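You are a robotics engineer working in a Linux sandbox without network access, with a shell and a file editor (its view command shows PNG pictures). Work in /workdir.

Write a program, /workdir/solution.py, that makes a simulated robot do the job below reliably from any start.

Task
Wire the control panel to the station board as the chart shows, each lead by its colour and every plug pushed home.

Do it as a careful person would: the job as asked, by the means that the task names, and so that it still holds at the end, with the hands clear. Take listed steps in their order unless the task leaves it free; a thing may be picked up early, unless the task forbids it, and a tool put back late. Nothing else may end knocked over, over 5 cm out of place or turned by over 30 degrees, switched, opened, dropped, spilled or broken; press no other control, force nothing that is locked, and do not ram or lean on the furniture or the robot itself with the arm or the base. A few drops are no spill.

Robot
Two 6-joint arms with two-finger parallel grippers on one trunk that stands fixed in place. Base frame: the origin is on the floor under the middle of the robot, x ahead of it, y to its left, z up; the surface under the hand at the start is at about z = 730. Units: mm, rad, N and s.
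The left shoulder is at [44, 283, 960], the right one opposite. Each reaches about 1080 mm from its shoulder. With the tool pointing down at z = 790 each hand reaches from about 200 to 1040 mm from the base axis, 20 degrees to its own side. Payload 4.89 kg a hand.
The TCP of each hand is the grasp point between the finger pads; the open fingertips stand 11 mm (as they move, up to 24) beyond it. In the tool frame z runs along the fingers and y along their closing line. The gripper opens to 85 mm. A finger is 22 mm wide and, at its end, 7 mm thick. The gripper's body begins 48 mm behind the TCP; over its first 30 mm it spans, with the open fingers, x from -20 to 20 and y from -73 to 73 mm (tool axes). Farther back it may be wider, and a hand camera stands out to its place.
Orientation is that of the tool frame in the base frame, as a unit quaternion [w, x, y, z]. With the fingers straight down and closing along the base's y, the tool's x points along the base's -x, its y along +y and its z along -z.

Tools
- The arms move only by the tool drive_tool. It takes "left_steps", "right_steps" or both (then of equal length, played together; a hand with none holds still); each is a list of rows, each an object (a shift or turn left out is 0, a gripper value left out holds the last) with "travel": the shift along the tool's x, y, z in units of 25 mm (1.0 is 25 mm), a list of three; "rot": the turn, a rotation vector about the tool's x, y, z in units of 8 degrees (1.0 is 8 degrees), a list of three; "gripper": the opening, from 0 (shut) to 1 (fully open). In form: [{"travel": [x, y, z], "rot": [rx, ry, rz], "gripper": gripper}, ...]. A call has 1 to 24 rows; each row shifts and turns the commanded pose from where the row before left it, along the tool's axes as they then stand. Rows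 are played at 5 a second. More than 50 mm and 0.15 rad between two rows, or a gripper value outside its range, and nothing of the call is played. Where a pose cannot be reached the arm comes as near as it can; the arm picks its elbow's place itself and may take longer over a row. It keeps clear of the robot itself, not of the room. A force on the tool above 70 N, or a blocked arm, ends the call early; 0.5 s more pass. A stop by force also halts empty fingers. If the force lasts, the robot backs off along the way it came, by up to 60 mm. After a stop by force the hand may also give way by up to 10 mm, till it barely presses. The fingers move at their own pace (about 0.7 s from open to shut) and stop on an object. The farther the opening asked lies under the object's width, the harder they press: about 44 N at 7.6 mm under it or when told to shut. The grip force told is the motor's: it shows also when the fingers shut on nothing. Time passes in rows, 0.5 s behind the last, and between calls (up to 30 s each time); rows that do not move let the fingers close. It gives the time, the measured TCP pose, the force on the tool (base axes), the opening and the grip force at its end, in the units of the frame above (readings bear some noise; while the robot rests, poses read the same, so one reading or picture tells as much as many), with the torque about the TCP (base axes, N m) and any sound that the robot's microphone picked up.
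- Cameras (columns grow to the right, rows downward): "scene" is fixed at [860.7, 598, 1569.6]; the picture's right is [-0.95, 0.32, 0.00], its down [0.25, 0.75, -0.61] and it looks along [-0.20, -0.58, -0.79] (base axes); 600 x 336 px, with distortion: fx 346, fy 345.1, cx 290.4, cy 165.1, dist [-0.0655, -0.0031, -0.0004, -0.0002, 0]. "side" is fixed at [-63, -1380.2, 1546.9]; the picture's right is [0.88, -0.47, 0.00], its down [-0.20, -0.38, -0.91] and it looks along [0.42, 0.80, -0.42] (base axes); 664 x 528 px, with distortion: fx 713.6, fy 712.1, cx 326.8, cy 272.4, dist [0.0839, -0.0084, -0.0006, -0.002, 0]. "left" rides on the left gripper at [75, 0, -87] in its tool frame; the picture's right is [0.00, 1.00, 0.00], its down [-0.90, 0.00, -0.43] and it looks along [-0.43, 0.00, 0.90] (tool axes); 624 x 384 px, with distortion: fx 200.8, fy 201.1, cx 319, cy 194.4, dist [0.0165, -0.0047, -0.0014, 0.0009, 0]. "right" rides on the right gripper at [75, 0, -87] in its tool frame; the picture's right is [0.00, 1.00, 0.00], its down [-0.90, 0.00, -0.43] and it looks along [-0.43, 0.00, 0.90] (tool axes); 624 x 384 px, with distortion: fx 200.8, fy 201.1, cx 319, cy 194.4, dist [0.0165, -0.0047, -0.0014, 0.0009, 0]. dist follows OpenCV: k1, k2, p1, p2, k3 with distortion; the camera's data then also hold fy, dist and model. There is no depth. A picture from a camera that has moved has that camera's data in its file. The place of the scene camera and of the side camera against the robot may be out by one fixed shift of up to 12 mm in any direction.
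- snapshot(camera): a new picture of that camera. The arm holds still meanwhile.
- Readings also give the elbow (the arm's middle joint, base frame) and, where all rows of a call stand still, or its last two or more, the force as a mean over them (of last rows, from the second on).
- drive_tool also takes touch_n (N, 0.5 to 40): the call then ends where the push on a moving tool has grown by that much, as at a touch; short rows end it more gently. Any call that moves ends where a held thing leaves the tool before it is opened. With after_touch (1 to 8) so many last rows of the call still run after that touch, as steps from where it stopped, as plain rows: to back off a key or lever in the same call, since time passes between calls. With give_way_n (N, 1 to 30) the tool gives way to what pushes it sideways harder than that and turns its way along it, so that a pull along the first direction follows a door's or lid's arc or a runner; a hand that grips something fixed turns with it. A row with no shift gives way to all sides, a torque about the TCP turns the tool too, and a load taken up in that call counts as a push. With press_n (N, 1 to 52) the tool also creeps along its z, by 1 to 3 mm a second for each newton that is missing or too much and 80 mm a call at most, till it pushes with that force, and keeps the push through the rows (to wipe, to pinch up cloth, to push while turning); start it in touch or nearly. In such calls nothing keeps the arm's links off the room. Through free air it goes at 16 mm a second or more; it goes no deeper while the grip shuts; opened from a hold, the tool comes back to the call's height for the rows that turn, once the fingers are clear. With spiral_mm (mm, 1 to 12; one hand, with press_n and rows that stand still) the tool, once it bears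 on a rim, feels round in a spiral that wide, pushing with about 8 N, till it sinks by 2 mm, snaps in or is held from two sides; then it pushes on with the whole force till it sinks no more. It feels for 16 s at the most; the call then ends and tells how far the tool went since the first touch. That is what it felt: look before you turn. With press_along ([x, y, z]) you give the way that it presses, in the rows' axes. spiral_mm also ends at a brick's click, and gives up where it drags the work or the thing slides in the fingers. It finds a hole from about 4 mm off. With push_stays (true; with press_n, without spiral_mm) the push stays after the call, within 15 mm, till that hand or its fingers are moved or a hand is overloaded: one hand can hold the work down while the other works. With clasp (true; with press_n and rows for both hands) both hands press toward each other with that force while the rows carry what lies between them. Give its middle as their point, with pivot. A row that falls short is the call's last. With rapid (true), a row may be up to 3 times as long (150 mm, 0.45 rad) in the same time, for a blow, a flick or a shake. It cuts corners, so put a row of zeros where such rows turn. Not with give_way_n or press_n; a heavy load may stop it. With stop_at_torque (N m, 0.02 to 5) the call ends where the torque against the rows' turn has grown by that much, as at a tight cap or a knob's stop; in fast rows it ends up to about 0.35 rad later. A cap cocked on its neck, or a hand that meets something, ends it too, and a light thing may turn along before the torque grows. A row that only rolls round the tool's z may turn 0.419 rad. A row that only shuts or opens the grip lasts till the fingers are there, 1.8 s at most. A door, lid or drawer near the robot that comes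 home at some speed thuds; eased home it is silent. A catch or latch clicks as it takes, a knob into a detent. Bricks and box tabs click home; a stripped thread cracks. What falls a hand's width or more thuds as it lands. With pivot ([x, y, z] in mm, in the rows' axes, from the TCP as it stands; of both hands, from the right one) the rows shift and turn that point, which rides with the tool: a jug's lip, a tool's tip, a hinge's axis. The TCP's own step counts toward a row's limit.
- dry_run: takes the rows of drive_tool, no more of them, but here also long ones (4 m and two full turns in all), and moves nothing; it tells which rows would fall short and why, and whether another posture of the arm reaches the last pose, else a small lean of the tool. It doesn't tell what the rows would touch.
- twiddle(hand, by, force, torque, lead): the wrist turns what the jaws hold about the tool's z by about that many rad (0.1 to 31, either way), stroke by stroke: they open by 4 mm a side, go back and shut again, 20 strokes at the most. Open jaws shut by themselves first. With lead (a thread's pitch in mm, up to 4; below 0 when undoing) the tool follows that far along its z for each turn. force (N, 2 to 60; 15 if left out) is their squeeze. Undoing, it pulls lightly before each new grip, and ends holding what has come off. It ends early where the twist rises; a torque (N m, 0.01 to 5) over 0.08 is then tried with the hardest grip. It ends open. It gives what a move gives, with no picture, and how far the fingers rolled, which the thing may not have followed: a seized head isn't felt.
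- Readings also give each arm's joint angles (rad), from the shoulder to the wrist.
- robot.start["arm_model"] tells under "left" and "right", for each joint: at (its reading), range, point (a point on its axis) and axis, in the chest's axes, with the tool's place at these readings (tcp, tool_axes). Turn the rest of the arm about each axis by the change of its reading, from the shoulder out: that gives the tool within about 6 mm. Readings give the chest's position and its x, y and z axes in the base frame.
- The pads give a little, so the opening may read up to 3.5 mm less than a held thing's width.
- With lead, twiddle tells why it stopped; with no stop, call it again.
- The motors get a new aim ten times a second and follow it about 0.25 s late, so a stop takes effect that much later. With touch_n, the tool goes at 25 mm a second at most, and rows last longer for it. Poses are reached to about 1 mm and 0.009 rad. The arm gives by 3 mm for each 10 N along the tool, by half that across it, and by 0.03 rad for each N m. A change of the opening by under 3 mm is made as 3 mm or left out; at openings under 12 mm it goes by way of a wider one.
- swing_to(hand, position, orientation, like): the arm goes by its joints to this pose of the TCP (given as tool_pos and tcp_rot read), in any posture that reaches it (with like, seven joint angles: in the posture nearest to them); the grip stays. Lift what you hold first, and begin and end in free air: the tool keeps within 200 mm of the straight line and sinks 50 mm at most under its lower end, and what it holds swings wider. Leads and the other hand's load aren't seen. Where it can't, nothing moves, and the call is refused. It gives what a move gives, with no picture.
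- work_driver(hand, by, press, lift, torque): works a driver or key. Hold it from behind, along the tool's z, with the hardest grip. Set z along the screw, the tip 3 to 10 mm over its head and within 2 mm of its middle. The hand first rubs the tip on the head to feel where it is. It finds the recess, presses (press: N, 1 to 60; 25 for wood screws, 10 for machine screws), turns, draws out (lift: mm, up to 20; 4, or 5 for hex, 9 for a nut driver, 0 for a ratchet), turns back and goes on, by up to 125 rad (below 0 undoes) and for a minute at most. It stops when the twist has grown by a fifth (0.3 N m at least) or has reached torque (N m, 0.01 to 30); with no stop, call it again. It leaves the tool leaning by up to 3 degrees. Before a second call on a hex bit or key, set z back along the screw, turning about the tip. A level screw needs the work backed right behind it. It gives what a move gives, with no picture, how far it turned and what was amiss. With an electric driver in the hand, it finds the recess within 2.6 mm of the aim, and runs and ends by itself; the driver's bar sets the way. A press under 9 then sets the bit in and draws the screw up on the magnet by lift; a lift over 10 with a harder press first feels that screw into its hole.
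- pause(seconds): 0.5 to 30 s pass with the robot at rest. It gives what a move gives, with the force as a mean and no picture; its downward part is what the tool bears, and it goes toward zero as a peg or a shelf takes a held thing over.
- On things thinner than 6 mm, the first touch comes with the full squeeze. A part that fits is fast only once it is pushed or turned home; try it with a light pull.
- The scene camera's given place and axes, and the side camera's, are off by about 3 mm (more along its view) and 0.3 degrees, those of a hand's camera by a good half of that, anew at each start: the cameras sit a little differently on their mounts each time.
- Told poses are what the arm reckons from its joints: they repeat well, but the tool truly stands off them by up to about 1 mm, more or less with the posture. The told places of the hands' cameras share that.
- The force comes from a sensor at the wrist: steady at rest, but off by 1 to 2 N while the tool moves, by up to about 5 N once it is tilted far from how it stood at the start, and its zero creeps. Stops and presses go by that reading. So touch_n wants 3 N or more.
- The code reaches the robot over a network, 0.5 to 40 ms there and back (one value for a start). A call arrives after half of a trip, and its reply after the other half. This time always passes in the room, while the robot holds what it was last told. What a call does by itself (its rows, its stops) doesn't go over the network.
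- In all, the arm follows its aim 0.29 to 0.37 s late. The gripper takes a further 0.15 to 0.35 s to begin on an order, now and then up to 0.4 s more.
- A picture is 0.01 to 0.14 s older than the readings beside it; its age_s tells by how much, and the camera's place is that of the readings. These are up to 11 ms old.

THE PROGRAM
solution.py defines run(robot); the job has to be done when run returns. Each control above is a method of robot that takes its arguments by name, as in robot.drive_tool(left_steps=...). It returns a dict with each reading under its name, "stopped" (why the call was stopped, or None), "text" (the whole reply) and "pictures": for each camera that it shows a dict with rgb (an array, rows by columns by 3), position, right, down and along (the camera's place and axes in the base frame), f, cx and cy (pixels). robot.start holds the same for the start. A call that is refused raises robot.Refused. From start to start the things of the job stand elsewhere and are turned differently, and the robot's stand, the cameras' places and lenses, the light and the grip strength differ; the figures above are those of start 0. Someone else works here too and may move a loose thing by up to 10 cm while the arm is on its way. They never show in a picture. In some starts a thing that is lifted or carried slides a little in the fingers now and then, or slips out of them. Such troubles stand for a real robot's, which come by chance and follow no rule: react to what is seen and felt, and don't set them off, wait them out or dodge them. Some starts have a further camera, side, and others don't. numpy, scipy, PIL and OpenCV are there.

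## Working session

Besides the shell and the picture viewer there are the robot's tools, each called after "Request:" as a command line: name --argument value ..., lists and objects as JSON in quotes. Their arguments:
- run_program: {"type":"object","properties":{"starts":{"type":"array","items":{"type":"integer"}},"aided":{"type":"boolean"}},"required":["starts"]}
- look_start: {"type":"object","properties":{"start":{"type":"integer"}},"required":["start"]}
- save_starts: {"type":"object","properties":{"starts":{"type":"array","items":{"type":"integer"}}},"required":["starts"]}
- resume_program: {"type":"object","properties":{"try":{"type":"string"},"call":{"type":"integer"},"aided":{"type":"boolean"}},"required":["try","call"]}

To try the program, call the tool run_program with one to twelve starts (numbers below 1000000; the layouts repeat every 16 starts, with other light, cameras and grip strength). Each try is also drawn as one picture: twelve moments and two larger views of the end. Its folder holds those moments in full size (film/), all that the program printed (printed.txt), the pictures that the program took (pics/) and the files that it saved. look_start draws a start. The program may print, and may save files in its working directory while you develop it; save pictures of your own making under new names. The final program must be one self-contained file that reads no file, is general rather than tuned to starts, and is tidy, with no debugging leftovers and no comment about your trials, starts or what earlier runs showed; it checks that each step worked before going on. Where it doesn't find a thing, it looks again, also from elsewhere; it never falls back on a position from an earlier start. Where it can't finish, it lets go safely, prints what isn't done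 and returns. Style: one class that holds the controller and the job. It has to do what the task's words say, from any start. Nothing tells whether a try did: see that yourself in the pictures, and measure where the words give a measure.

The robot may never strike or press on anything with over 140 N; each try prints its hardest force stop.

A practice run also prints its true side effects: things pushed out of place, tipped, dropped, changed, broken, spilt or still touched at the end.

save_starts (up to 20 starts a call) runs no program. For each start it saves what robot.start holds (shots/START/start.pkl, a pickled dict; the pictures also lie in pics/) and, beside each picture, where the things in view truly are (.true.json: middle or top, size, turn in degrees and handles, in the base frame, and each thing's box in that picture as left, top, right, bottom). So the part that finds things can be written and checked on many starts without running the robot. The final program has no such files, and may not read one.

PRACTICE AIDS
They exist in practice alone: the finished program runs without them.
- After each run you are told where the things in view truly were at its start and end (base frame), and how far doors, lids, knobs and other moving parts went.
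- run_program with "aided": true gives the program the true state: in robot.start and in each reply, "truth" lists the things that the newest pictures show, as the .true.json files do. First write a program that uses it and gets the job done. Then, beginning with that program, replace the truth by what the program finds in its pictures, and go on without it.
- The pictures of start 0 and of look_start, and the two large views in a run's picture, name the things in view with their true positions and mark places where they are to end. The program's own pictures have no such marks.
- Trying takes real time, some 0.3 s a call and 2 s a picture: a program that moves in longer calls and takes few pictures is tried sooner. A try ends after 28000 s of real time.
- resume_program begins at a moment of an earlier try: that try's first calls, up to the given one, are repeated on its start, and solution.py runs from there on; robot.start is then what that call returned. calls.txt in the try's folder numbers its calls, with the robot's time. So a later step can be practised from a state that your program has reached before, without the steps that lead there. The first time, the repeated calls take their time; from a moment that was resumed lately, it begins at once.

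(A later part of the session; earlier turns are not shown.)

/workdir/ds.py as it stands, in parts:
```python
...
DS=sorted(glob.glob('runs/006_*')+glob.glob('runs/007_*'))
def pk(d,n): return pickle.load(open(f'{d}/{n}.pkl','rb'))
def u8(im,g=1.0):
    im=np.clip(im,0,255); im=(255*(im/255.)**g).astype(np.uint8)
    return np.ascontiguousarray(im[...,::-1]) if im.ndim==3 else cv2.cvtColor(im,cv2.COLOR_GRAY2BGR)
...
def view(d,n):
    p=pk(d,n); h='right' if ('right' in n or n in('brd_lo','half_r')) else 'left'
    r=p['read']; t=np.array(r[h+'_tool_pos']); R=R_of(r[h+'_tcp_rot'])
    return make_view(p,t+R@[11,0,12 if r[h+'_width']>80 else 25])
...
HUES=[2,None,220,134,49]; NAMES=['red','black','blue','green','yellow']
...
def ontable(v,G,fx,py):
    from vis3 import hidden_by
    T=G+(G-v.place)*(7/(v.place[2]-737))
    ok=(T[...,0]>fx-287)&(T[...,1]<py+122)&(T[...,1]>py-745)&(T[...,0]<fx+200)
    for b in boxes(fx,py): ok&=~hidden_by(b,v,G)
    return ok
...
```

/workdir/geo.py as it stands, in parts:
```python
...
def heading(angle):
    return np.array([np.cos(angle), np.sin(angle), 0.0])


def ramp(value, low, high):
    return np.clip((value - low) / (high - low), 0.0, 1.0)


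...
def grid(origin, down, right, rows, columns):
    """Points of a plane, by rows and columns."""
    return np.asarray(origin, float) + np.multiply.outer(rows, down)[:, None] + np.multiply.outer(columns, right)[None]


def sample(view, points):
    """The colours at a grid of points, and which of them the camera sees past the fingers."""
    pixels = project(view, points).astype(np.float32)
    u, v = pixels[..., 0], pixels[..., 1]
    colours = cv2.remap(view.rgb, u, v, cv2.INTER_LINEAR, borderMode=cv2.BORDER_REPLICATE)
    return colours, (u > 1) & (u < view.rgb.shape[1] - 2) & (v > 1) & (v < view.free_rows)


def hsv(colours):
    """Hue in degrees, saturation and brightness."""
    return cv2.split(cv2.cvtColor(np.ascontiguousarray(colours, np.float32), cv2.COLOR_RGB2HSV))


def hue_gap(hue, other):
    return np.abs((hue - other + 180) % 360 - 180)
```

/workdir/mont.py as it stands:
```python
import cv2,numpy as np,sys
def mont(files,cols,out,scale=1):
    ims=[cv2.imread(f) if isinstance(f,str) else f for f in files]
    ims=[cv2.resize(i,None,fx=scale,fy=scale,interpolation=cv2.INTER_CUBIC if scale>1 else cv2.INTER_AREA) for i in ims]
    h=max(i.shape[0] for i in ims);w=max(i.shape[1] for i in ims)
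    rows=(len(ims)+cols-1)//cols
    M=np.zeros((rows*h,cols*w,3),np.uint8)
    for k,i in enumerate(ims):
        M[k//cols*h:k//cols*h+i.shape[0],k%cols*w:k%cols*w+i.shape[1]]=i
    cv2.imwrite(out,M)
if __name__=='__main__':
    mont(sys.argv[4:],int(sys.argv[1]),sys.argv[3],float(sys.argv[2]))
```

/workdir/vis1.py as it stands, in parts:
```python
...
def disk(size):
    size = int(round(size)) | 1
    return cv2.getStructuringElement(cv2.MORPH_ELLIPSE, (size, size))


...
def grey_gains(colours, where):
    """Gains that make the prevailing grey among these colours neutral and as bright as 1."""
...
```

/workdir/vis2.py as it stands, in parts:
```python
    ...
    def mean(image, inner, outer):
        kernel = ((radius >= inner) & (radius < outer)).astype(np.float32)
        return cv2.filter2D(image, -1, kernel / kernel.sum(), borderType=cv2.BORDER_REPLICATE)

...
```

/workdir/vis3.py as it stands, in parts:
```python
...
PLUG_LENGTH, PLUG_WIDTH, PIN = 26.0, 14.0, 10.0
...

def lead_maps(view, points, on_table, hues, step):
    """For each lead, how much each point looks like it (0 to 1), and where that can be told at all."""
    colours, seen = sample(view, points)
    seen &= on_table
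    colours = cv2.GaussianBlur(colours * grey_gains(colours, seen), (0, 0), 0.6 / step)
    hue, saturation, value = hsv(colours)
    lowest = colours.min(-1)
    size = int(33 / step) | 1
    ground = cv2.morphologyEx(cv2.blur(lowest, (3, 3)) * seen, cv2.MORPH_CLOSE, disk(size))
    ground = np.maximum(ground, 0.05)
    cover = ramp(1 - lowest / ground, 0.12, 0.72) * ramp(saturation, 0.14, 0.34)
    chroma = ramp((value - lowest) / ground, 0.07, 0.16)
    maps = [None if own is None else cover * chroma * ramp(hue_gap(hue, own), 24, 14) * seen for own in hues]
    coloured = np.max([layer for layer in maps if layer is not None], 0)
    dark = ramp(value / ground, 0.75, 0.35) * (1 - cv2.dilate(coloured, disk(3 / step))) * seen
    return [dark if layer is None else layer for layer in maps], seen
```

View /workdir/v/a.png

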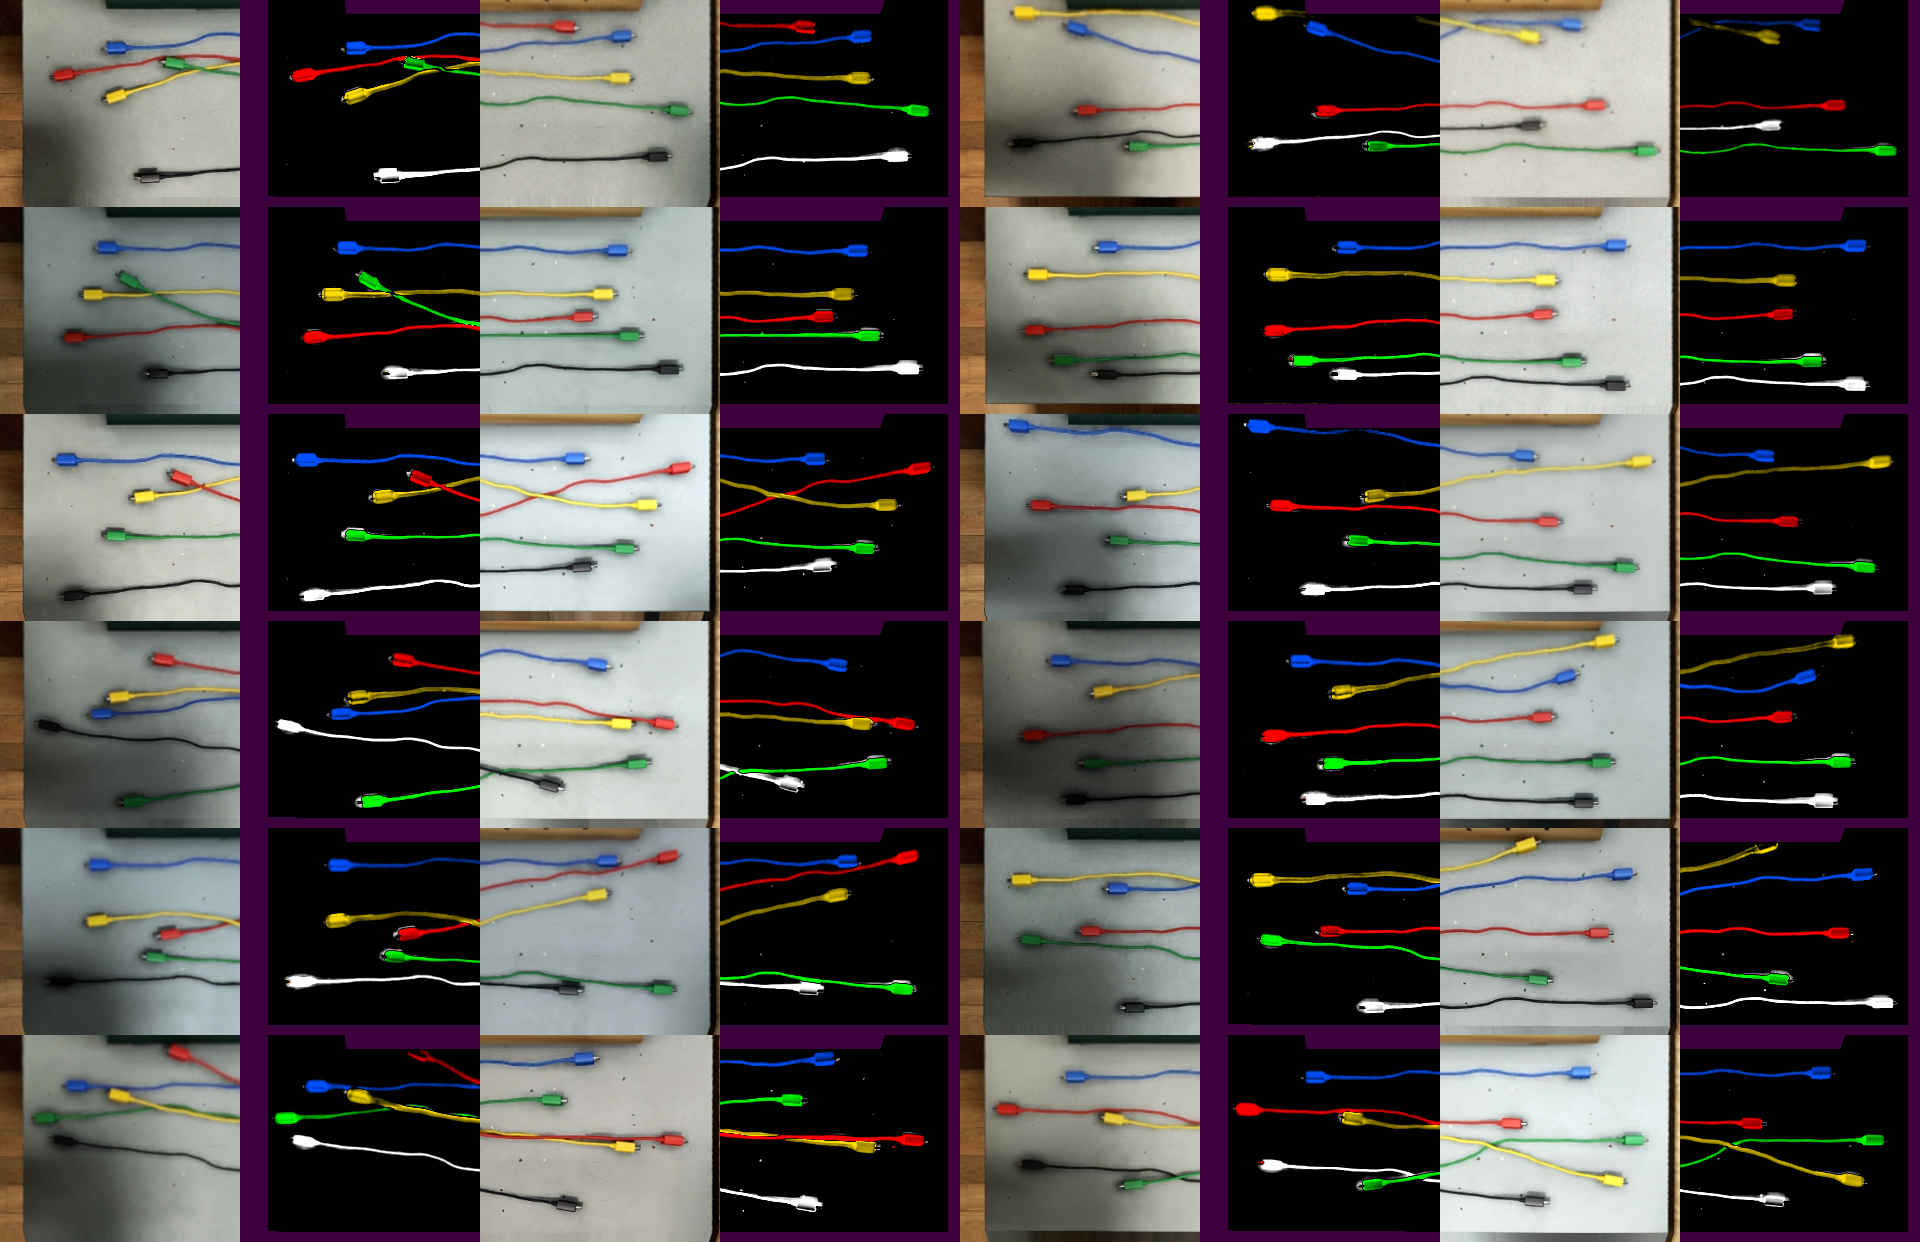

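```bash
cd /workdir && python - <<'EOF'
s=open('vis3.py').read()
s=s[:s.index('def lead_maps')]
s+='''def lead_maps(view, points, on_table, hues, step):
    """For each lead, how much each point looks like it (0 to 1), and where that can be told at all."""
    colours, seen = sample(view, points)
    seen &= on_table
    colours = cv2.GaussianBlur(colours * grey_gains(colours, seen), (0, 0), 0.6 / step)
    hue, saturation, value = hsv(colours)
    bare = seen & (saturation < 0.2)
    for _ in range(3):
        weight = bare.astype(np.float32) + 1e-3
        ground = cv2.GaussianBlur(value * weight, (0, 0), 12 / step) / cv2.GaussianBlur(weight, (0, 0), 12 / step)
        bare &= value > 0.85 * ground
    ground = np.maximum(ground, 0.05)
    vivid = ramp(saturation, 0.2, 0.42) * ramp(value * saturation / ground, 0.08, 0.17) * seen
    maps = [None if own is None else vivid * ramp(hue_gap(hue, own), 24, 14) for own in hues]
    coloured = np.max([layer for layer in maps if layer is not None], 0)
    dark = ramp(value / ground, 0.72, 0.4) * (1 - cv2.dilate(coloured, disk(3 / step))) * seen
    return [dark if layer is None else layer for layer in maps], seen


def plug_outline(offsets, yaw, slant):
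    """Signed distances of points from a lying plug's body, as a slanting view shows it, and from its tail."""
    axis, side = heading(yaw)[:2], heading(yaw + np.pi / 2)[:2]
    normals = np.array([axis, side, [-slant[1], slant[0]] / max(np.hypot(*slant), 1e-6)])
    half = np.abs(normals @ np.array([axis * PLUG_LENGTH / 2, side * PLUG_WIDTH / 2, slant * PLUG_WIDTH / 2]).T).sum(1)
    body = (np.abs(offsets @ normals.T) - np.maximum(half, 1)).max(-1)
    behind = -offsets @ axis
    tail = np.maximum(np.abs(offsets @ side) - np.interp(behind, [22, 25], [3.5, 2]), np.abs(behind - 20) - 14)
    return body, tail


def find_plugs(view, points, layer, unknown, step):
    """The plugs in one lead's map: middle, heading of the pin and how well each fits."""
    fill = cv2.filter2D(layer, -1, disk(13 / step) / np.float32(disk(13 / step).sum()))
    plugs = []
    for _ in range(5):
        peak = np.unravel_index(np.argmax(fill), fill.shape)
        if fill[peak] < 0.6:
            break
        spot = points[peak]
        distance = np.linalg.norm(points - spot, axis=-1)
        near = distance < 42
        offsets, shown, weight = (points[near] - spot)[:, :2], layer[near], 1 - unknown[near]
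        slant = (spot - view.place)[:2] / (view.place[2] - spot[2])

        def misfit(pose):
            body, tail = plug_outline(offsets - pose[:2], pose[2], slant)
            return (ramp(np.minimum(body, tail), 2.2, -0.8) - shown) * weight

        middle = np.average(points[distance < 16], 0, fill[distance < 16] ** 4)[:2] - spot[:2]
        guesses = sorted((np.r_[middle, yaw] for yaw in np.radians(np.arange(0, 360, 15))),
                         key=lambda pose: np.sum(misfit(pose) ** 2))
        pose = min((least_squares(misfit, guess, x_scale=[1, 1, 0.08], diff_step=None, max_nfev=25)
                    for guess in (guesses[0], guesses[0] + [0, 0, np.pi])), key=lambda fit: fit.cost).x
        body, tail = plug_outline(offsets - pose[:2], pose[2], slant)

        def share(where):
            return np.sum(shown[where] * weight[where]) / max(np.sum(weight[where]), 1e-6)

        inside = body < -1
        plugs.append(SimpleNamespace(
            place=spot + np.r_[pose[:2], 0], yaw=pose[2] % (2 * np.pi), shown=weight[inside].mean() if inside.any() else 0,
            fill=share(inside), halo=share((body > 3) & (body < 8) & (tail > 4)), tail=share((tail < 0) & (body > 2))))
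        fill[(distance < 10) | (plug_outline((points - plugs[-1].place)[..., :2], pose[2], slant)[0] < 4)] = 0
    return plugs
'''
open('vis3.py','w').write(s)
EOF
cat > e7.py <<'EOF'
from vis3 import *
from ds import *
import time,sys
ims=[]; R={}
def draw(im,G,p,step,col):
    a=heading(p.yaw); b=heading(p.yaw+np.pi/2)
    c=[p.place+a*i*13+b*j*7 for i,j in((1,1),(1,-1),(-1,-1),(-1,1))]+[p.place,p.place+a*23]
    q=np.array([[(G[0,0,1]-x[1])/step,(G[0,0,0]-x[0])/step] for x in c])
    cv2.polylines(im,[np.round(q[:4]*8).astype(int)],True,col,1,cv2.LINE_AA,3); cv2.polylines(im,[np.round(q[4:]*8).astype(int)],False,col,1,cv2.LINE_AA,3)
for d in DS:
    fx,py,T=pk(d,'truth')
    for n in sys.argv[1:]:
        v=view(d,n)
        if 'half' in n:
            y=py-20 if n=='half_l' else py-580; step=1.5
            G=grid([fx,y,737],[1,0,0],[0,1,0],np.arange(10,-300,-step),np.arange(180,-180,-step))
        else:
            t=pk(d,n)['read'][('left' if 'left' in n else 'right')+'_tool_pos']; step=.7
            G=grid([t[0],t[1],737],[1,0,0],[0,1,0],np.arange(70,-70,-step),np.arange(70,-70,-step))
        t0=time.time()
        maps,seen=lead_maps(v,G,ontable(v,G,fx,py),HUES,step)
        im=u8(sample(v,G)[0],.7)
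        for k,m in enumerate(maps):
            others=np.max([maps[j] for j in range(5) if j!=k and HUES[j] is not None],0)
            for p in find_plugs(v,G,m,np.maximum(others*.8,~seen),step):
                tr=[np.array(t['centre']) for t in T if t['name']==NAMES[k]+' plug']
                e=min((p.place-c for c in tr),key=np.linalg.norm) if tr else np.ones(3)*99
                good=np.linalg.norm(e)<12
                R.setdefault((good,k==1),[]).append([e[0],e[1],p.shown,p.fill,p.halo,p.tail])
                if not good or np.linalg.norm(e)>4.5: print(d[-2:],n,NAMES[k],np.round(e[:2],1),np.round([p.shown,p.fill,p.halo,p.tail],2))
                draw(im,G,p,step,(255,0,255) if good else (255,255,0))
        ims.append(im)
print(time.time()-t0)
for k,v in R.items(): print(k,len(v),'\n',np.round(np.percentile(v,[0,10,50,90,100],axis=0),2))
mont(ims,8,'v/a.png',1 if 'half' in n else 1.2)
EOF
python e7.py half_l half_r
```

```text
16 half_l red [  5.1 -24.8] [1.   0.53 0.09 1.  ]
16 half_l red [ 11.3 -61.3] [1.   0.39 0.05 0.92]
16 half_l red [  24.4 -260. ] [0.71 0.54 0.11 0.  ]
16 half_l black [6.4 2.5] [1.   0.95 0.17 1.  ]
16 half_l black [ 6.  -7.7] [1.   0.86 0.2  1.  ]
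16 half_l black [  5.7 -21.4] [1.   0.71 0.16 1.  ]
16 half_l black [  5.5 -47. ] [1.   0.52 0.05 1.  ]
16 half_l blue [  1.7 -35.5] [1.   0.35 0.07 1.  ]
16 half_l blue [  4.4 -77. ] [1.   0.35 0.05 0.95]
16 half_l blue [  3.2 -54.7] [1.   0.36 0.06 0.91]
16 half_l yellow [ 11.  -33.6] [1.   0.55 0.07 1.  ]
16 half_l yellow [  37.1 -100.7] [0.79 0.56 0.03 0.97]
16 half_l yellow [ 18.7 -58. ] [1.   0.48 0.05 1.  ]
16 half_r red [ 0.4 30.7] [1.   0.44 0.17 0.96]
16 half_r red [ 0.5 92.9] [1.   0.37 0.06 1.  ]
16 half_r red [ 0.6 58.1] [1.   0.37 0.06 0.97]
16 half_r black [-1.2 18.9] [1.   0.78 0.19 0.79]
16 half_r yellow [-1.3  5. ] [1.   0.98 0.13 1.  ]
16 half_r yellow [-1.3 35.6] [1.   0.45 0.05 1.  ]
16 half_r yellow [-1.9 60.3] [1.   0.38 0.06 1.  ]
16 half_r yellow [  2.8 159.2] [1.   0.41 0.05 0.91]
17 half_l black [ 1.2 -7.7] [1.   0.99 0.31 0.99]
17 half_l black [  1.9 -16.4] [1.   0.94 0.32 0.93]
17 half_l black [  3.5 -51. ] [1.   0.45 0.03 0.95]
17 half_l blue [ -9.  -28.1] [1.   0.4  0.09 1.  ]
17 half_l yellow [-0.9 -5.6] [1.   0.98 0.1  1.  ]
17 half_l yellow [  0.1 -29.4] [1.   0.55 0.2  1.  ]
17 half_l yellow [ -0.6 -58.1] [0.83 0.48 0.05 1.  ]
17 half_l yellow [ 2.000e-01 -2.203e+02] [0.36 0.79 0.08 0.84]
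17 half_r blue [ 1.9 21.5] [1.   0.47 0.13 1.  ]
17 half_r yellow [ 31.8 131.1] [0.79 0.57 0.   0.91]
17 half_r yellow [ 26.1 114. ] [0.89 0.48 0.03 0.77]
17 half_r yellow [ 4.9 23.3] [1.   0.57 0.15 1.  ]
18 half_l red [ -0.1 -22.4] [1.   0.73 0.15 0.94]
18 half_l red [  1.1 -47.6] [1.   0.52 0.07 0.93]
18 half_l red [  17.1 -242.1] [0.68 0.59 0.   1.  ]
18 half_l black [  1.9 -12.7] [1.   0.82 0.2  0.91]
18 half_l black [  2.2 -45.7] [1.   0.46 0.04 0.94]
18 half_l blue [ -2.2 -24.3] [1.   0.54 0.2  1.  ]
18 half_l blue [ -2.1 -49.6] [1.   0.35 0.06 0.96]
18 half_l blue [   4.6 -148.8] [1.   0.35 0.04 0.9 ]
18 half_l yellow [-0.7 -6. ] [1.   0.99 0.15 1.  ]
18 half_l yellow [ -0.9 -50.8] [1.   0.57 0.08 1.  ]
18 half_l yellow [ -0.9 -14.8] [1.   0.86 0.16 1.  ]
18 half_l yellow [  2.7 -68.4] [0.8  0.63 0.01 1.  ]
18 half_r black [ 0.1 18.2] [1.   0.78 0.2  0.93]
18 half_r black [-0.8 45.4] [1.   0.49 0.05 0.96]
18 half_r blue [-1.3 34. ] [1.   0.34 0.05 1.  ]
18 half_r yellow [-1.5 34.6] [1.   0.49 0.07 1.  ]
18 half_r yellow [-2.2 59.7] [1.   0.44 0.06 0.99]
18 half_r yellow [-1.2 85.9] [1.   0.41 0.06 1.  ]
19 half_l red [  1.6 -20.5] [1.   0.77 0.15 0.93]
19 half_l red [  6.  -98.3] [1.   0.48 0.06 0.86]
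19 half_l blue [  0.3 -27.1] [1.   0.5  0.17 0.99]
19 half_l blue [  0.4 -56.2] [1.   0.37 0.06 0.92]
19 half_l green [ 1.4 -7. ] [1.   0.97 0.09 0.91]
19 half_l yellow [ 1.1 -7. ] [1.   1.   0.14 1.  ]
19 half_l yellow [  0.1 -27.9] [1.   0.61 0.17 1.  ]
19 half_l yellow [  0.1 -54.3] [1.   0.47 0.06 0.99]
19 half_l yellow [ -0.2 -82.3] [1.   0.44 0.07 0.92]
19 half_r black [ 0.  12.7] [1.   0.83 0.2  0.93]
19 half_r yellow [-0.4 35. ] [1.   0.43 0.06 1.  ]
19 half_r yellow [-1.8 61.4] [1.   0.41 0.06 0.96]
20 half_l black [  2.6 -41.5] [1.   0.46 0.06 0.95]
20 half_l blue [ -1.4 -36.5] [1.   0.37 0.06 1.  ]
20 half_l blue [ -2.7 -64.4] [1.   0.35 0.06 0.91]
20 half_l blue [   5.1 -155.1] [1.   0.36 0.05 0.84]
20 half_l yellow [  1.9 -25.4] [1.   0.62 0.14 1.  ]
20 half_l yellow [  8.4 -54.6] [0.92 0.48 0.08 0.92]
20 half_l yellow [  15.6 -110.5] [0.89 0.48 0.   0.9 ]
20 half_r yellow [ 16.9 177.1] [0.9  0.53 0.06 0.91]
20 half_r yellow [ 15.  138.9] [0.79 0.52 0.06 0.96]
20 half_r yellow [ 1.2 29.1] [1.   0.49 0.17 0.9 ]
21 half_l red [ -2.7 -28.8] [1.   0.53 0.16 0.93]
21 half_l red [ -3.7 -54.7] [1.   0.43 0.06 0.95]
21 half_l black [  0.2 -18.7] [1.   0.73 0.19 0.9 ]
21 half_l black [  0.2 -48.1] [1.   0.39 0.04 0.92]
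21 half_l blue [-1.8 -5.3] [1.   0.99 0.04 0.99]
21 half_l blue [  -3.8 -118.2] [0.48 0.67 0.13 0.99]
21 half_l blue [  -3.1 -174.2] [0.43 0.73 0.13 0.8 ]
21 half_l blue [ -4.5 -72.9] [0.76 0.46 0.08 0.87]
21 half_l yellow [ -0.9 -26.7] [1.   0.59 0.19 0.99]
21 half_l yellow [  3.5 -54.7] [1.   0.44 0.05 0.98]
21 half_r yellow [-4.9 27. ] [1.   0.5  0.11 1.  ]
21 half_r yellow [-7.4 57.7] [1.   0.35 0.05 0.89]
22 half_l red [ -4.4 -23.6] [1.   0.55 0.1  1.  ]
22 half_l black [-2.1 -4.2] [1.   1.   0.09 0.94]
22 half_l blue [  0.6 -24.2] [1.   0.6  0.09 1.  ]
22 half_l yellow [ 0.  -6.9] [1.   0.99 0.14 1.  ]
22 half_l yellow [  2.3 -27.6] [1.   0.67 0.14 1.  ]
22 half_l yellow [  4.4 -52.8] [1.   0.52 0.06 1.  ]
22 half_l yellow [   4.7 -183.3] [0.81 0.48 0.   0.93]
22 half_r red [1.2 5.3] [1.   0.97 0.08 0.98]
22 half_r red [ 3.6 35.8] [0.99 0.46 0.01 1.  ]
22 half_r black [5.3 2.4] [1.   0.96 0.13 0.93]
22 half_r black [ 7.1 10.1] [1.   0.9  0.22 0.85]
22 half_r black [17.2 44. ] [0.83 0.64 0.04 0.88]
22 half_r black [ 24.8 108.5] [0.97 0.51 0.   0.64]
22 half_r blue [ 4.9 28.3] [1.   0.45 0.09 1.  ]
22 half_r yellow [ 1.2 10.3] [1.   0.94 0.17 0.98]
22 half_r yellow [ 3.2 41. ] [1.   0.44 0.05 1.  ]
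22 half_r yellow [ 3.3 65.7] [1.   0.4  0.05 1.  ]
22 half_r yellow [ 18.5 217.1] [1.   0.46 0.   0.96]
23 half_l red [  0.1 -15.7] [1.   0.86 0.17 0.95]
23 half_l red [  5.  -89.6] [1.   0.47 0.06 0.95]
23 half_l red [  1.8 -47.1] [1.   0.47 0.06 1.  ]
23 half_l black [-0.1 -4.6] [1.   1.   0.16 0.99]
23 half_l black [  0.  -16.4] [1.   0.85 0.2  0.96]
23 half_l black [ -0.3 -47.7] [1.   0.45 0.06 0.97]
23 half_l blue [ 0.8 -4.6] [1.   0.98 0.12 1.  ]
23 half_l blue [ -0.7 -36.4] [1.   0.41 0.07 1.  ]
23 half_l blue [ -1.8 -61.1] [1.   0.38 0.05 0.99]
23 half_l blue [   0.8 -205. ] [1.   0.37 0.   0.86]
23 half_l green [  0.1 -22.2] [1.   0.72 0.14 1.  ]
23 half_l yellow [ 1.1 -5.7] [1.   0.99 0.09 1.  ]
23 half_l yellow [  3.4 -23.2] [1.   0.73 0.18 1.  ]
23 half_l yellow [  7.9 -45.2] [1.   0.52 0.06 1.  ]
23 half_l yellow [  31.2 -151.7] [1.   0.47 0.   0.92]
23 half_r black [3.9 6.4] [1.   0.91 0.18 0.98]
23 half_r black [ 3.8 24.3] [1.   0.67 0.17 0.94]
23 half_r black [ 3.8 47.2] [1.   0.47 0.05 0.98]
23 half_r blue [-13.6 198.7] [1.   0.46 0.   0.9 ]
23 half_r yellow [-0.6  4.9] [1.   0.99 0.14 1.  ]
23 half_r yellow [-5.4 28.5] [1.   0.55 0.16 1.  ]
23 half_r yellow [-9.6 54.4] [1.   0.41 0.07 1.  ]
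23 half_r yellow [-13.1  84.2] [1.   0.39 0.06 0.98]
24 half_l red [  5.5 -39.7] [1.   0.49 0.05 1.  ]
24 half_l black [-2.1 -9.5] [1.   1.   0.41 0.99]
24 half_l black [ -2.2 -16.6] [1.   0.96 0.35 0.97]
24 half_l black [ -2.6 -34.4] [1.   0.74 0.19 0.97]
24 half_l black [ -2.1 -60.9] [1.   0.54 0.05 0.97]
24 half_l blue [-1.9 -4.3] [1.   0.98 0.11 1.  ]
24 half_l blue [ -1.8 -35.5] [1.   0.4  0.05 1.  ]
24 half_l blue [ -2.5 -60.2] [1.   0.34 0.06 0.92]
24 half_l blue [ -2.5 -89.6] [1.   0.33 0.05 0.91]
24 half_l yellow [-1.6 -4.3] [1.   1.   0.15 1.  ]
24 half_l yellow [  0.4 -23.2] [1.   0.7  0.18 1.  ]
24 half_l yellow [  2.7 -49.4] [1.   0.55 0.06 0.99]
24 half_l yellow [  -2.8 -201.2] [0.9  0.54 0.   0.96]
24 half_r red [-2.7  4.5] [1.   0.97 0.06 0.98]
24 half_r red [-11.3  36.6] [1.   0.39 0.05 1.  ]
24 half_r red [-14.9  80. ] [0.69 0.44 0.07 0.76]
24 half_r red [-19.  105.3] [0.75 0.38 0.07 0.76]
24 half_r black [ 1.9 10.1] [1.   0.86 0.18 1.  ]
24 half_r black [ 2.9 20.7] [1.   0.79 0.23 0.99]
24 half_r black [ 3.8 37.9] [1.   0.55 0.11 0.89]
24 half_r blue [-1.2 27.4] [1.   0.44 0.19 0.95]
24 half_r blue [-10.7  55.7] [0.85 0.4  0.05 0.8 ]
24 half_r yellow [-11.3  47.1] [1.   0.42 0.05 0.95]
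24 half_r yellow [-3.1  6.2] [1.   0.96 0.11 0.97]
24 half_r yellow [-39.8 179.8] [1.   0.44 0.   0.85]
25 half_l black [-1.5 -6. ] [1.   0.93 0.11 0.95]
25 half_l black [ -0.5 -22.9] [1.   0.68 0.18 0.94]
25 half_l black [ -0.4 -49.1] [1.   0.44 0.05 0.94]
25 half_l blue [ -2.6 -40. ] [1.   0.36 0.05 1.  ]
25 half_l yellow [-2.4 -7.9] [1.   0.96 0.16 1.  ]
25 half_l yellow [ -2.3 -38.6] [1.   0.49 0.08 1.  ]
25 half_l yellow [ -2.3 -64.7] [1.   0.46 0.07 1.  ]
25 half_l yellow [  -4.1 -254.6] [0.88 0.44 0.   0.95]
25 half_r yellow [-5.2  4.3] [0.86 0.95 0.17 1.  ]
25 half_r yellow [-15.  30.] [1.   0.46 0.1  1.  ]
25 half_r yellow [-24.4  54. ] [1.   0.38 0.06 1.  ]
25 half_r yellow [-32.1  77.8] [1.   0.38 0.06 0.98]
27 half_l red [ -6.6 -19. ] [1.   0.65 0.2  0.96]
27 half_l red [-17.2 -39.8] [1.   0.34 0.05 1.  ]
27 half_l red [ -35.5 -100.5] [0.98 0.57 0.16 0.  ]
27 half_l blue [ -1.2 -31.7] [1.   0.46 0.07 1.  ]
27 half_l blue [   5.  -244.6] [0.75 0.42 0.   0.77]
27 half_l yellow [-17.  -60.8] [1.   0.5  0.07 1.  ]
27 half_l yellow [-12.1 -31.4] [0.95 0.56 0.08 1.  ]
27 half_l yellow [ -24.2 -107.6] [0.99 0.45 0.05 0.99]
27 half_r red [-1.7 96.5] [0.64 0.69 0.06 0.88]
27 half_r red [ -0.2 121.1] [0.67 0.68 0.07 0.92]
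27 half_r red [-3.  65.5] [0.55 0.69 0.07 0.92]
27 half_r black [5.1 6.6] [1.   0.91 0.22 0.97]
27 half_r black [ 6.  19.2] [1.   0.76 0.19 0.98]
27 half_r black [ 8.7 34.4] [1.   0.55 0.13 0.91]
27 half_r black [ 8.4 57.7] [1.   0.41 0.04 0.96]
27 half_r blue [ 0.7 20.7] [1.   0.56 0.22 0.95]
27 half_r blue [-2.5 46.7] [1.   0.37 0.06 0.99]
27 half_r blue [-6.5 72.6] [1.   0.35 0.05 0.94]
27 half_r yellow [ 1.8 10.2] [0.98 0.93 0.2  0.99]
27 half_r yellow [ 8.1 41.3] [0.72 0.69 0.08 1.  ]
27 half_r yellow [ 9.8 65.6] [0.67 0.73 0.06 0.93]
29 half_l red [  -5.6 -150.8] [0.62 0.51 0.07 0.75]
29 half_l red [  0.2 -24.3] [1.   0.65 0.17 0.93]
29 half_l red [ -1.6 -50.9] [1.   0.38 0.05 0.92]
29 half_l black [ 0.7 -6. ] [1.   1.   0.19 0.96]
29 half_l black [ -14.5 -197. ] [0.88 0.49 0.03 0.6 ]
29 half_l black [ -10.9 -153.7] [1.   0.54 0.08 0.76]
29 half_l black [ -0.3 -17.6] [1.   0.87 0.26 0.92]
29 half_l blue [  0. -38.] [1.   0.34 0.05 1.  ]
29 half_l green [ 2.7 -4. ] [1.   0.98 0.   0.91]
29 half_l yellow [ -0.3 -16.3] [1.   0.8  0.21 0.97]
29 half_l yellow [  -6.3 -125.4] [0.72 0.59 0.   0.86]
29 half_l yellow [ -4.4 -42.5] [1.   0.41 0.05 1.  ]
29 half_r red [2.1 4.7] [1.   1.   0.   0.98]
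29 half_r red [2.1 4.9] [1.   1.   0.   0.96]
29 half_r black [6. 3.] [1.   0.77 0.07 0.93]
29 half_r black [ 3.6 10.5] [1.   0.7  0.12 0.85]
29 half_r yellow [2.  9.7] [1.   0.97 0.13 0.96]
29 half_r yellow [ 9.7 39.1] [1.   0.51 0.05 1.  ]
29 half_r yellow [ 49.1 166.5] [0.94 0.5  0.05 0.92]
0.585637092590332
(np.True_, False) 193 
 [[-5.23 -7.94  0.79  0.93  0.    0.88]
 [-2.13 -3.41  1.    0.98  0.    0.96]
 [-0.63 -0.58  1.    1.    0.    1.  ]
 [ 1.39  2.72  1.    1.    0.09  1.  ]
 [ 2.69 10.28  1.    1.    0.2   1.  ]]
(np.False_, False) 133 
 [[-3.9820e+01 -2.6001e+02  3.6000e-01  3.3000e-01  0.0000e+00  0.0000e+00]
 [-1.1340e+01 -1.2394e+02  7.5000e-01  3.6000e-01  1.0000e-02  8.6000e-01]
 [-1.6000e-01 -2.7110e+01  1.0000e+00  4.7000e-01  6.0000e-02  9.8000e-01]
 [ 1.0720e+01  8.5600e+01  1.0000e+00  6.9000e-01  1.7000e-01  1.0000e+00]
 [ 4.9070e+01  2.1711e+02  1.0000e+00  8.6000e-01  2.2000e-01  1.0000e+00]]
(np.True_, True) 49 
 [[-2.11 -9.46  0.94  0.7   0.    0.85]
 [-1.47 -4.84  1.    0.85  0.03  0.91]
 [ 0.39 -0.66  1.    0.98  0.08  0.98]
 [ 4.48  3.34  1.    1.    0.21  1.  ]
 [ 6.45 10.53  1.    1.    0.41  1.  ]]
(np.False_, True) 33 
 [[-1.4460e+01 -1.9699e+02  8.3000e-01  3.9000e-01  0.0000e+00  6.0000e-01]
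 [-2.1600e+00 -5.0580e+01  1.0000e+00  4.5000e-01  4.0000e-02  8.0000e-01]
 [ 1.9200e+00 -1.6430e+01  1.0000e+00  6.4000e-01  1.3000e-01  9.4000e-01]
 [ 8.1400e+00  4.5120e+01  1.0000e+00  8.7000e-01  2.3000e-01  9.8000e-01]
 [ 2.4750e+01  1.0848e+02  1.0000e+00  9.6000e-01  3.5000e-01  1.0000e+00]]
```

View /workdir/v/a.png

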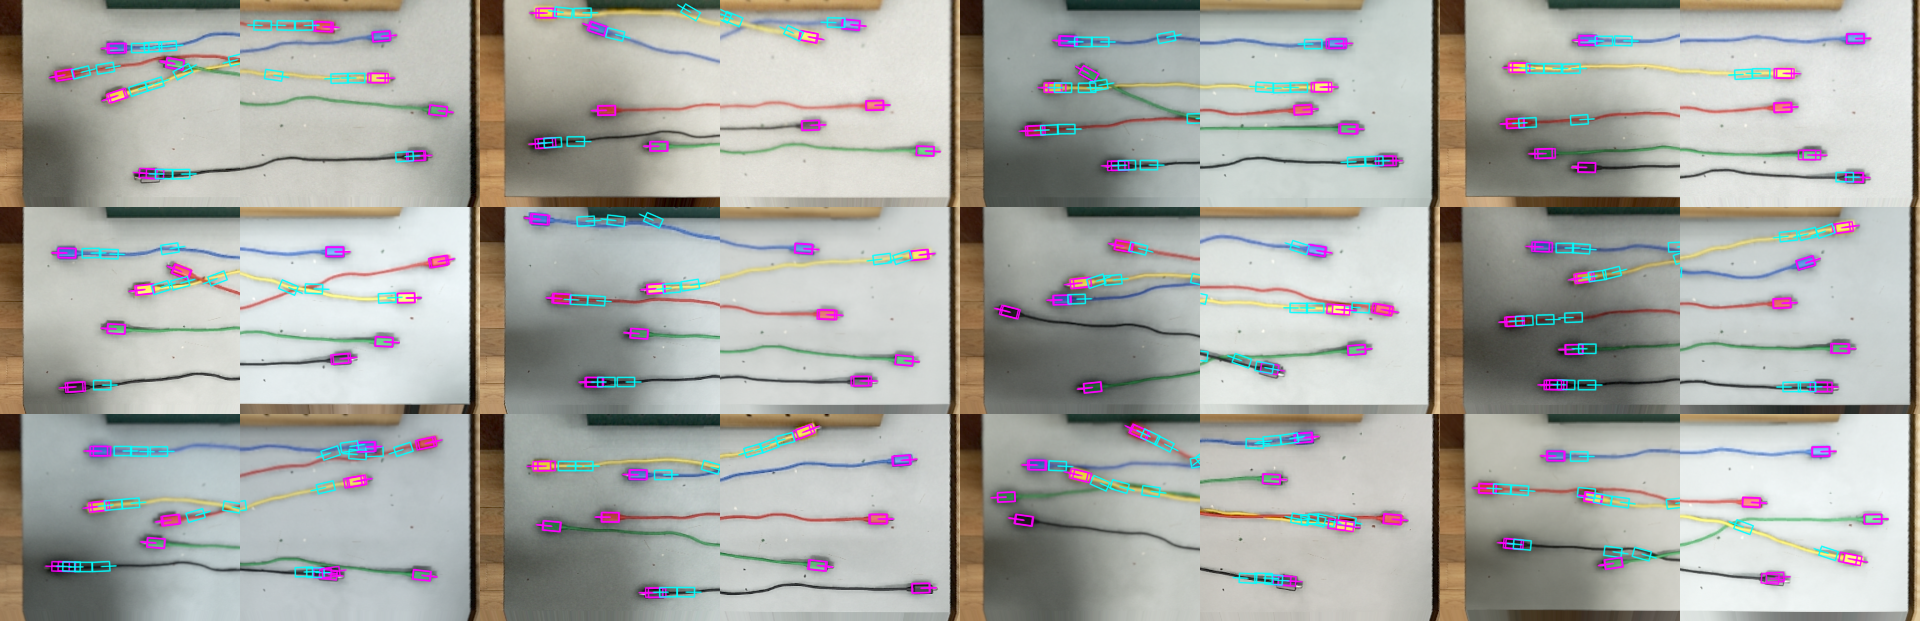

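```bash
cd /workdir && python - <<'EOF'
s=open('vis3.py').read()
a=s.index('    vivid = '); b=s.index('def plug_outline')
s=s[:a]+'''    vivid = saturation * ramp(value * saturation / ground, 0.08, 0.17) * seen
    maps = [None if own is None else vivid * ramp(hue_gap(hue, own), 24, 14) for own in hues]
    coloured = ramp(np.max([layer for layer in maps if layer is not None], 0), 0.2, 0.35)
    dark = ramp(value / ground, 0.8, -0.1) * (1 - cv2.dilate(coloured, disk(3 / step))) * seen
    return [dark if layer is None else layer for layer in maps], seen


'''+s[b:]
a=s.index('def find_plugs')
s=s[:a]+'''def find_plugs(view, points, layer, unknown, step):
    """The plugs in one lead's map, best first: middle, heading of the pin, misfit and the share that is in view."""
    core = disk(13 / step).astype(np.float32)
    fill = cv2.filter2D(np.minimum(layer, 0.55), -1, core / core.sum())
    plugs = []
    for _ in range(4):
        peak = np.unravel_index(np.argmax(fill), fill.shape)
        if fill[peak] < 0.27:
            break
        distance = np.linalg.norm(points - points[peak], axis=-1)
        spot = np.average(points[distance < 14], 0, fill[distance < 14] ** 6)
        near = distance < 42
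        level = np.percentile(layer[distance < 7], 60)
        offsets, shown, weight = (points[near] - spot)[:, :2], ramp(layer[near] / level, 0.35, 0.8), 1 - unknown[near]
        slant = (spot - view.place)[:2] / (view.place[2] - spot[2])

        def misfit(pose):
            body, tail = plug_outline(offsets - pose[:2], pose[2], slant)
            return (ramp(np.minimum(body, tail), 1.8, -1.2) - shown) * weight

        guess = min(([0, 0, yaw] for yaw in np.radians(np.arange(0, 360, 15))),
                    key=lambda pose: np.sum(misfit(pose) ** 2))
        pose = min((least_squares(misfit, np.add(guess, [0, 0, turn]), x_scale=[1, 1, 0.08], max_nfev=25)
                    for turn in (0, np.pi)), key=lambda fit: fit.cost).x
        body, tail = plug_outline(offsets - pose[:2], pose[2], slant)
        inside, around, cord = [np.sum((shown * weight)[where]) / max(np.sum(weight[where]), 1e-6) for where in
                                (body < -1, (body > 2) & (body < 7) & (tail > 3), (tail < 0) & (body > 2))]
        plug = SimpleNamespace(place=spot + np.r_[pose[:2], 0], yaw=pose[2] % (2 * np.pi),
                               misfit=1 - inside + around + 0.3 * (1 - cord), shown=np.mean(weight[body < 0]))
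        fill[(distance < 12) | (np.linalg.norm(points - plug.place, axis=-1) < 20)] = 0
        if plug.misfit < 0.55:
            plugs.append(plug)
    plugs.sort(key=lambda plug: plug.misfit)
    return [plug for k, plug in enumerate(plugs)
            if all(np.linalg.norm(plug.place - other.place) > 30 for other in plugs[:k])]
'''
open('vis3.py','w').write(s)
s=open('e7.py').read()
s=s.replace("p.shown,p.fill,p.halo,p.tail","p.shown,p.misfit").replace("others=np.max([maps[j] for j in range(5) if j!=k and HUES[j] is not None],0)","others=ramp(np.max([maps[j] for j in range(5) if j!=k and HUES[j] is not None],0),.25,.45)")
s=s.replace("'\\n',np.round(np.percentile(v,[0,10,50,90,100],axis=0),2))","np.round(np.percentile(v,[0,10,50,90,100],axis=0),2).T.tolist())")
open('e7.py','w').write(s)
EOF
python e7.py half_l half_r | tail -40; cp v/a.png v/b.png;  python e7.py hov_left0 hov_left1 hov_right0 hov_right1 | tail -30
```

```text
20 half_l black [  2.7 -42.1] [1.   0.55]
20 half_l yellow [ 10.5 -65.3] [0.8  0.52]
20 half_r black [ 5.2 -0.9] [1.   0.21]
20 half_r yellow [ 17.1 176.2] [0.92 0.52]
20 half_r yellow [ 14.8 140.4] [0.84 0.53]
21 half_l blue [  -2.7 -169.4] [0.43 0.4 ]
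21 half_l blue [  -4.3 -119. ] [0.51 0.44]
22 half_l blue [ -0.  -41.1] [1.   0.53]
22 half_l blue [  28.4 -205.9] [0.83 0.53]
22 half_r red [ 8.7 87.6] [0.69 0.54]
22 half_r red [ 3.8 37.8] [0.94 0.55]
22 half_r black [5.9 2.5] [1.   0.27]
22 half_r black [17.1 45.2] [0.84 0.4 ]
23 half_r black [ 5.1 -0.6] [1.   0.18]
23 half_r black [ 3.9 37.5] [1.   0.47]
24 half_l red [ 12.2 -72.2] [0.87 0.43]
24 half_l black [ -2.1 -41.3] [1.   0.37]
24 half_l yellow [  -3.1 -202.7] [0.9  0.48]
24 half_l yellow [  1.7 -45. ] [1.   0.52]
24 half_r yellow [-40.1 176.4] [1.   0.52]
25 half_l red [ -2.5 -39.1] [1.   0.51]
25 half_r red [ -0.3 238. ] [1.   0.52]
27 half_l blue [ -0.7 -37.4] [0.98 0.52]
27 half_l blue [   3.6 -240.7] [0.82 0.54]
27 half_r red [-2.6 65.1] [0.58 0.43]
27 half_r red [ -0.7 103.9] [0.69 0.45]
27 half_r black [ 4.8 -0.2] [1.   0.28]
27 half_r yellow [ 9.5 66.2] [0.72 0.38]
29 half_l black [ -11.4 -154.1] [1.   0.45]
29 half_l green [ 2.6 -3.9] [1.   0.03]
29 half_l yellow [  -6.9 -127.8] [0.77 0.39]
29 half_r red [2.1 4.4] [1.   0.01]
29 half_r black [5.9 2.1] [1.   0.25]
29 half_r yellow [10.9 47.3] [1.   0.53]
29 half_r yellow [ 44.  158.1] [1.   0.54]
0.7090122699737549
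(np.True_, False) 96 [[-3.16, -2.1, -0.56, 1.32, 2.6], [-5.24, -2.9, -0.69, 1.24, 4.37], [0.74, 1.0, 1.0, 1.0, 1.0], [0.0, 0.01, 0.02, 0.05, 0.15]]
(np.True_, True) 24 [[-3.25, -1.32, 0.4, 5.68, 6.7], [-2.64, -2.26, -0.5, 2.08, 2.54], [0.94, 1.0, 1.0, 1.0, 1.0], [0.02, 0.04, 0.08, 0.28, 0.33]]
(np.False_, False) 33 [[-40.11, -3.05, 1.66, 26.15, 44.02], [-243.19, -205.25, -37.64, 154.93, 238.01], [0.43, 0.6, 0.9, 1.0, 1.0], [0.33, 0.38, 0.52, 0.54, 0.55]]
(np.False_, True) 8 [[-11.39, -4.88, 1.5, 8.07, 17.09], [-154.13, -75.74, -4.18, 41.34, 45.21], [0.84, 0.95, 1.0, 1.0, 1.0], [0.37, 0.37, 0.45, 0.53, 0.55]]
16 hov_right1 yellow [  3.  136.4] [1.   0.27]
17 hov_left1 yellow [  3.2 -61.7] [0.78 0.4 ]
18 hov_left0 red [  20.9 -185.3] [1.   0.14]
18 hov_left0 black [  0.9 -63. ] [1.   0.53]
18 hov_left1 black [224.7  87.7] [0.82 0.06]
18 hov_left1 yellow [-1.3 -7.4] [0.71 0.06]
18 hov_left1 yellow [ -4.3 -67.7] [0.97 0.19]
20 hov_left1 black [258.   26.1] [0.7  0.13]
20 hov_right1 yellow [ 0.1 97.8] [0.92 0.48]
21 hov_left0 green [4.5 6.6] [1.  0.3]
21 hov_left1 black [289.7  12.3] [1.  0.3]
22 hov_left1 black [ 140.5 -157.8] [0.36 0.36]
22 hov_left1 blue [   3.  -112.1] [1.   0.27]
22 hov_right0 black [18.5 50.8] [0.81 0.51]
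22 hov_right1 red [ 12.9 106.3] [1.   0.31]
23 hov_left1 blue [  0.3 -52.1] [1.  0.5]
23 hov_left1 yellow [103.7  72.8] [0.39 0.51]
24 hov_left1 black [217.9 -41.8] [0.43 0.48]
25 hov_left1 yellow [  2.2 -51.4] [1.   0.55]
27 hov_left0 yellow [13.7 13. ] [1.  0.3]
27 hov_left1 green [  10.1 -212.1] [0.82 0.33]
27 hov_left1 yellow [-25.  -83.6] [0.97 0.34]
27 hov_right1 green [-5.2  0.9] [1.   0.02]
29 hov_left0 black [ -4.1 -59.3] [1.   0.49]
29 hov_right0 yellow [ 47.6 133.3] [1.  0.3]
0.5843489170074463
(np.False_, True) 10 [[-4.07, 0.4, 179.21, 261.18, 289.67], [-157.81, -72.48, 12.14, 67.84, 87.67], [0.36, 0.42, 0.82, 1.0, 1.0], [0.06, 0.08, 0.33, 0.51, 0.53]]
(np.True_, True) 24 [[-2.22, -1.87, 0.1, 1.96, 2.86], [-1.98, -0.88, -0.04, 2.66, 3.47], [1.0, 1.0, 1.0, 1.0, 1.0], [0.02, 0.04, 0.05, 0.12, 0.14]]
(np.True_, False) 42 [[-5.19, -1.82, 0.36, 2.75, 4.48], [-7.45, -1.46, 0.36, 2.49, 8.63], [0.17, 0.96, 1.0, 1.0, 1.0], [0.0, 0.0, 0.01, 0.3, 0.31]]
(np.False_, False) 14 [[-24.97, -3.01, 3.13, 39.57, 103.7], [-212.15, -163.31, -51.76, 125.23, 136.36], [0.39, 0.79, 1.0, 1.0, 1.0], [0.14, 0.21, 0.32, 0.5, 0.55]]
```

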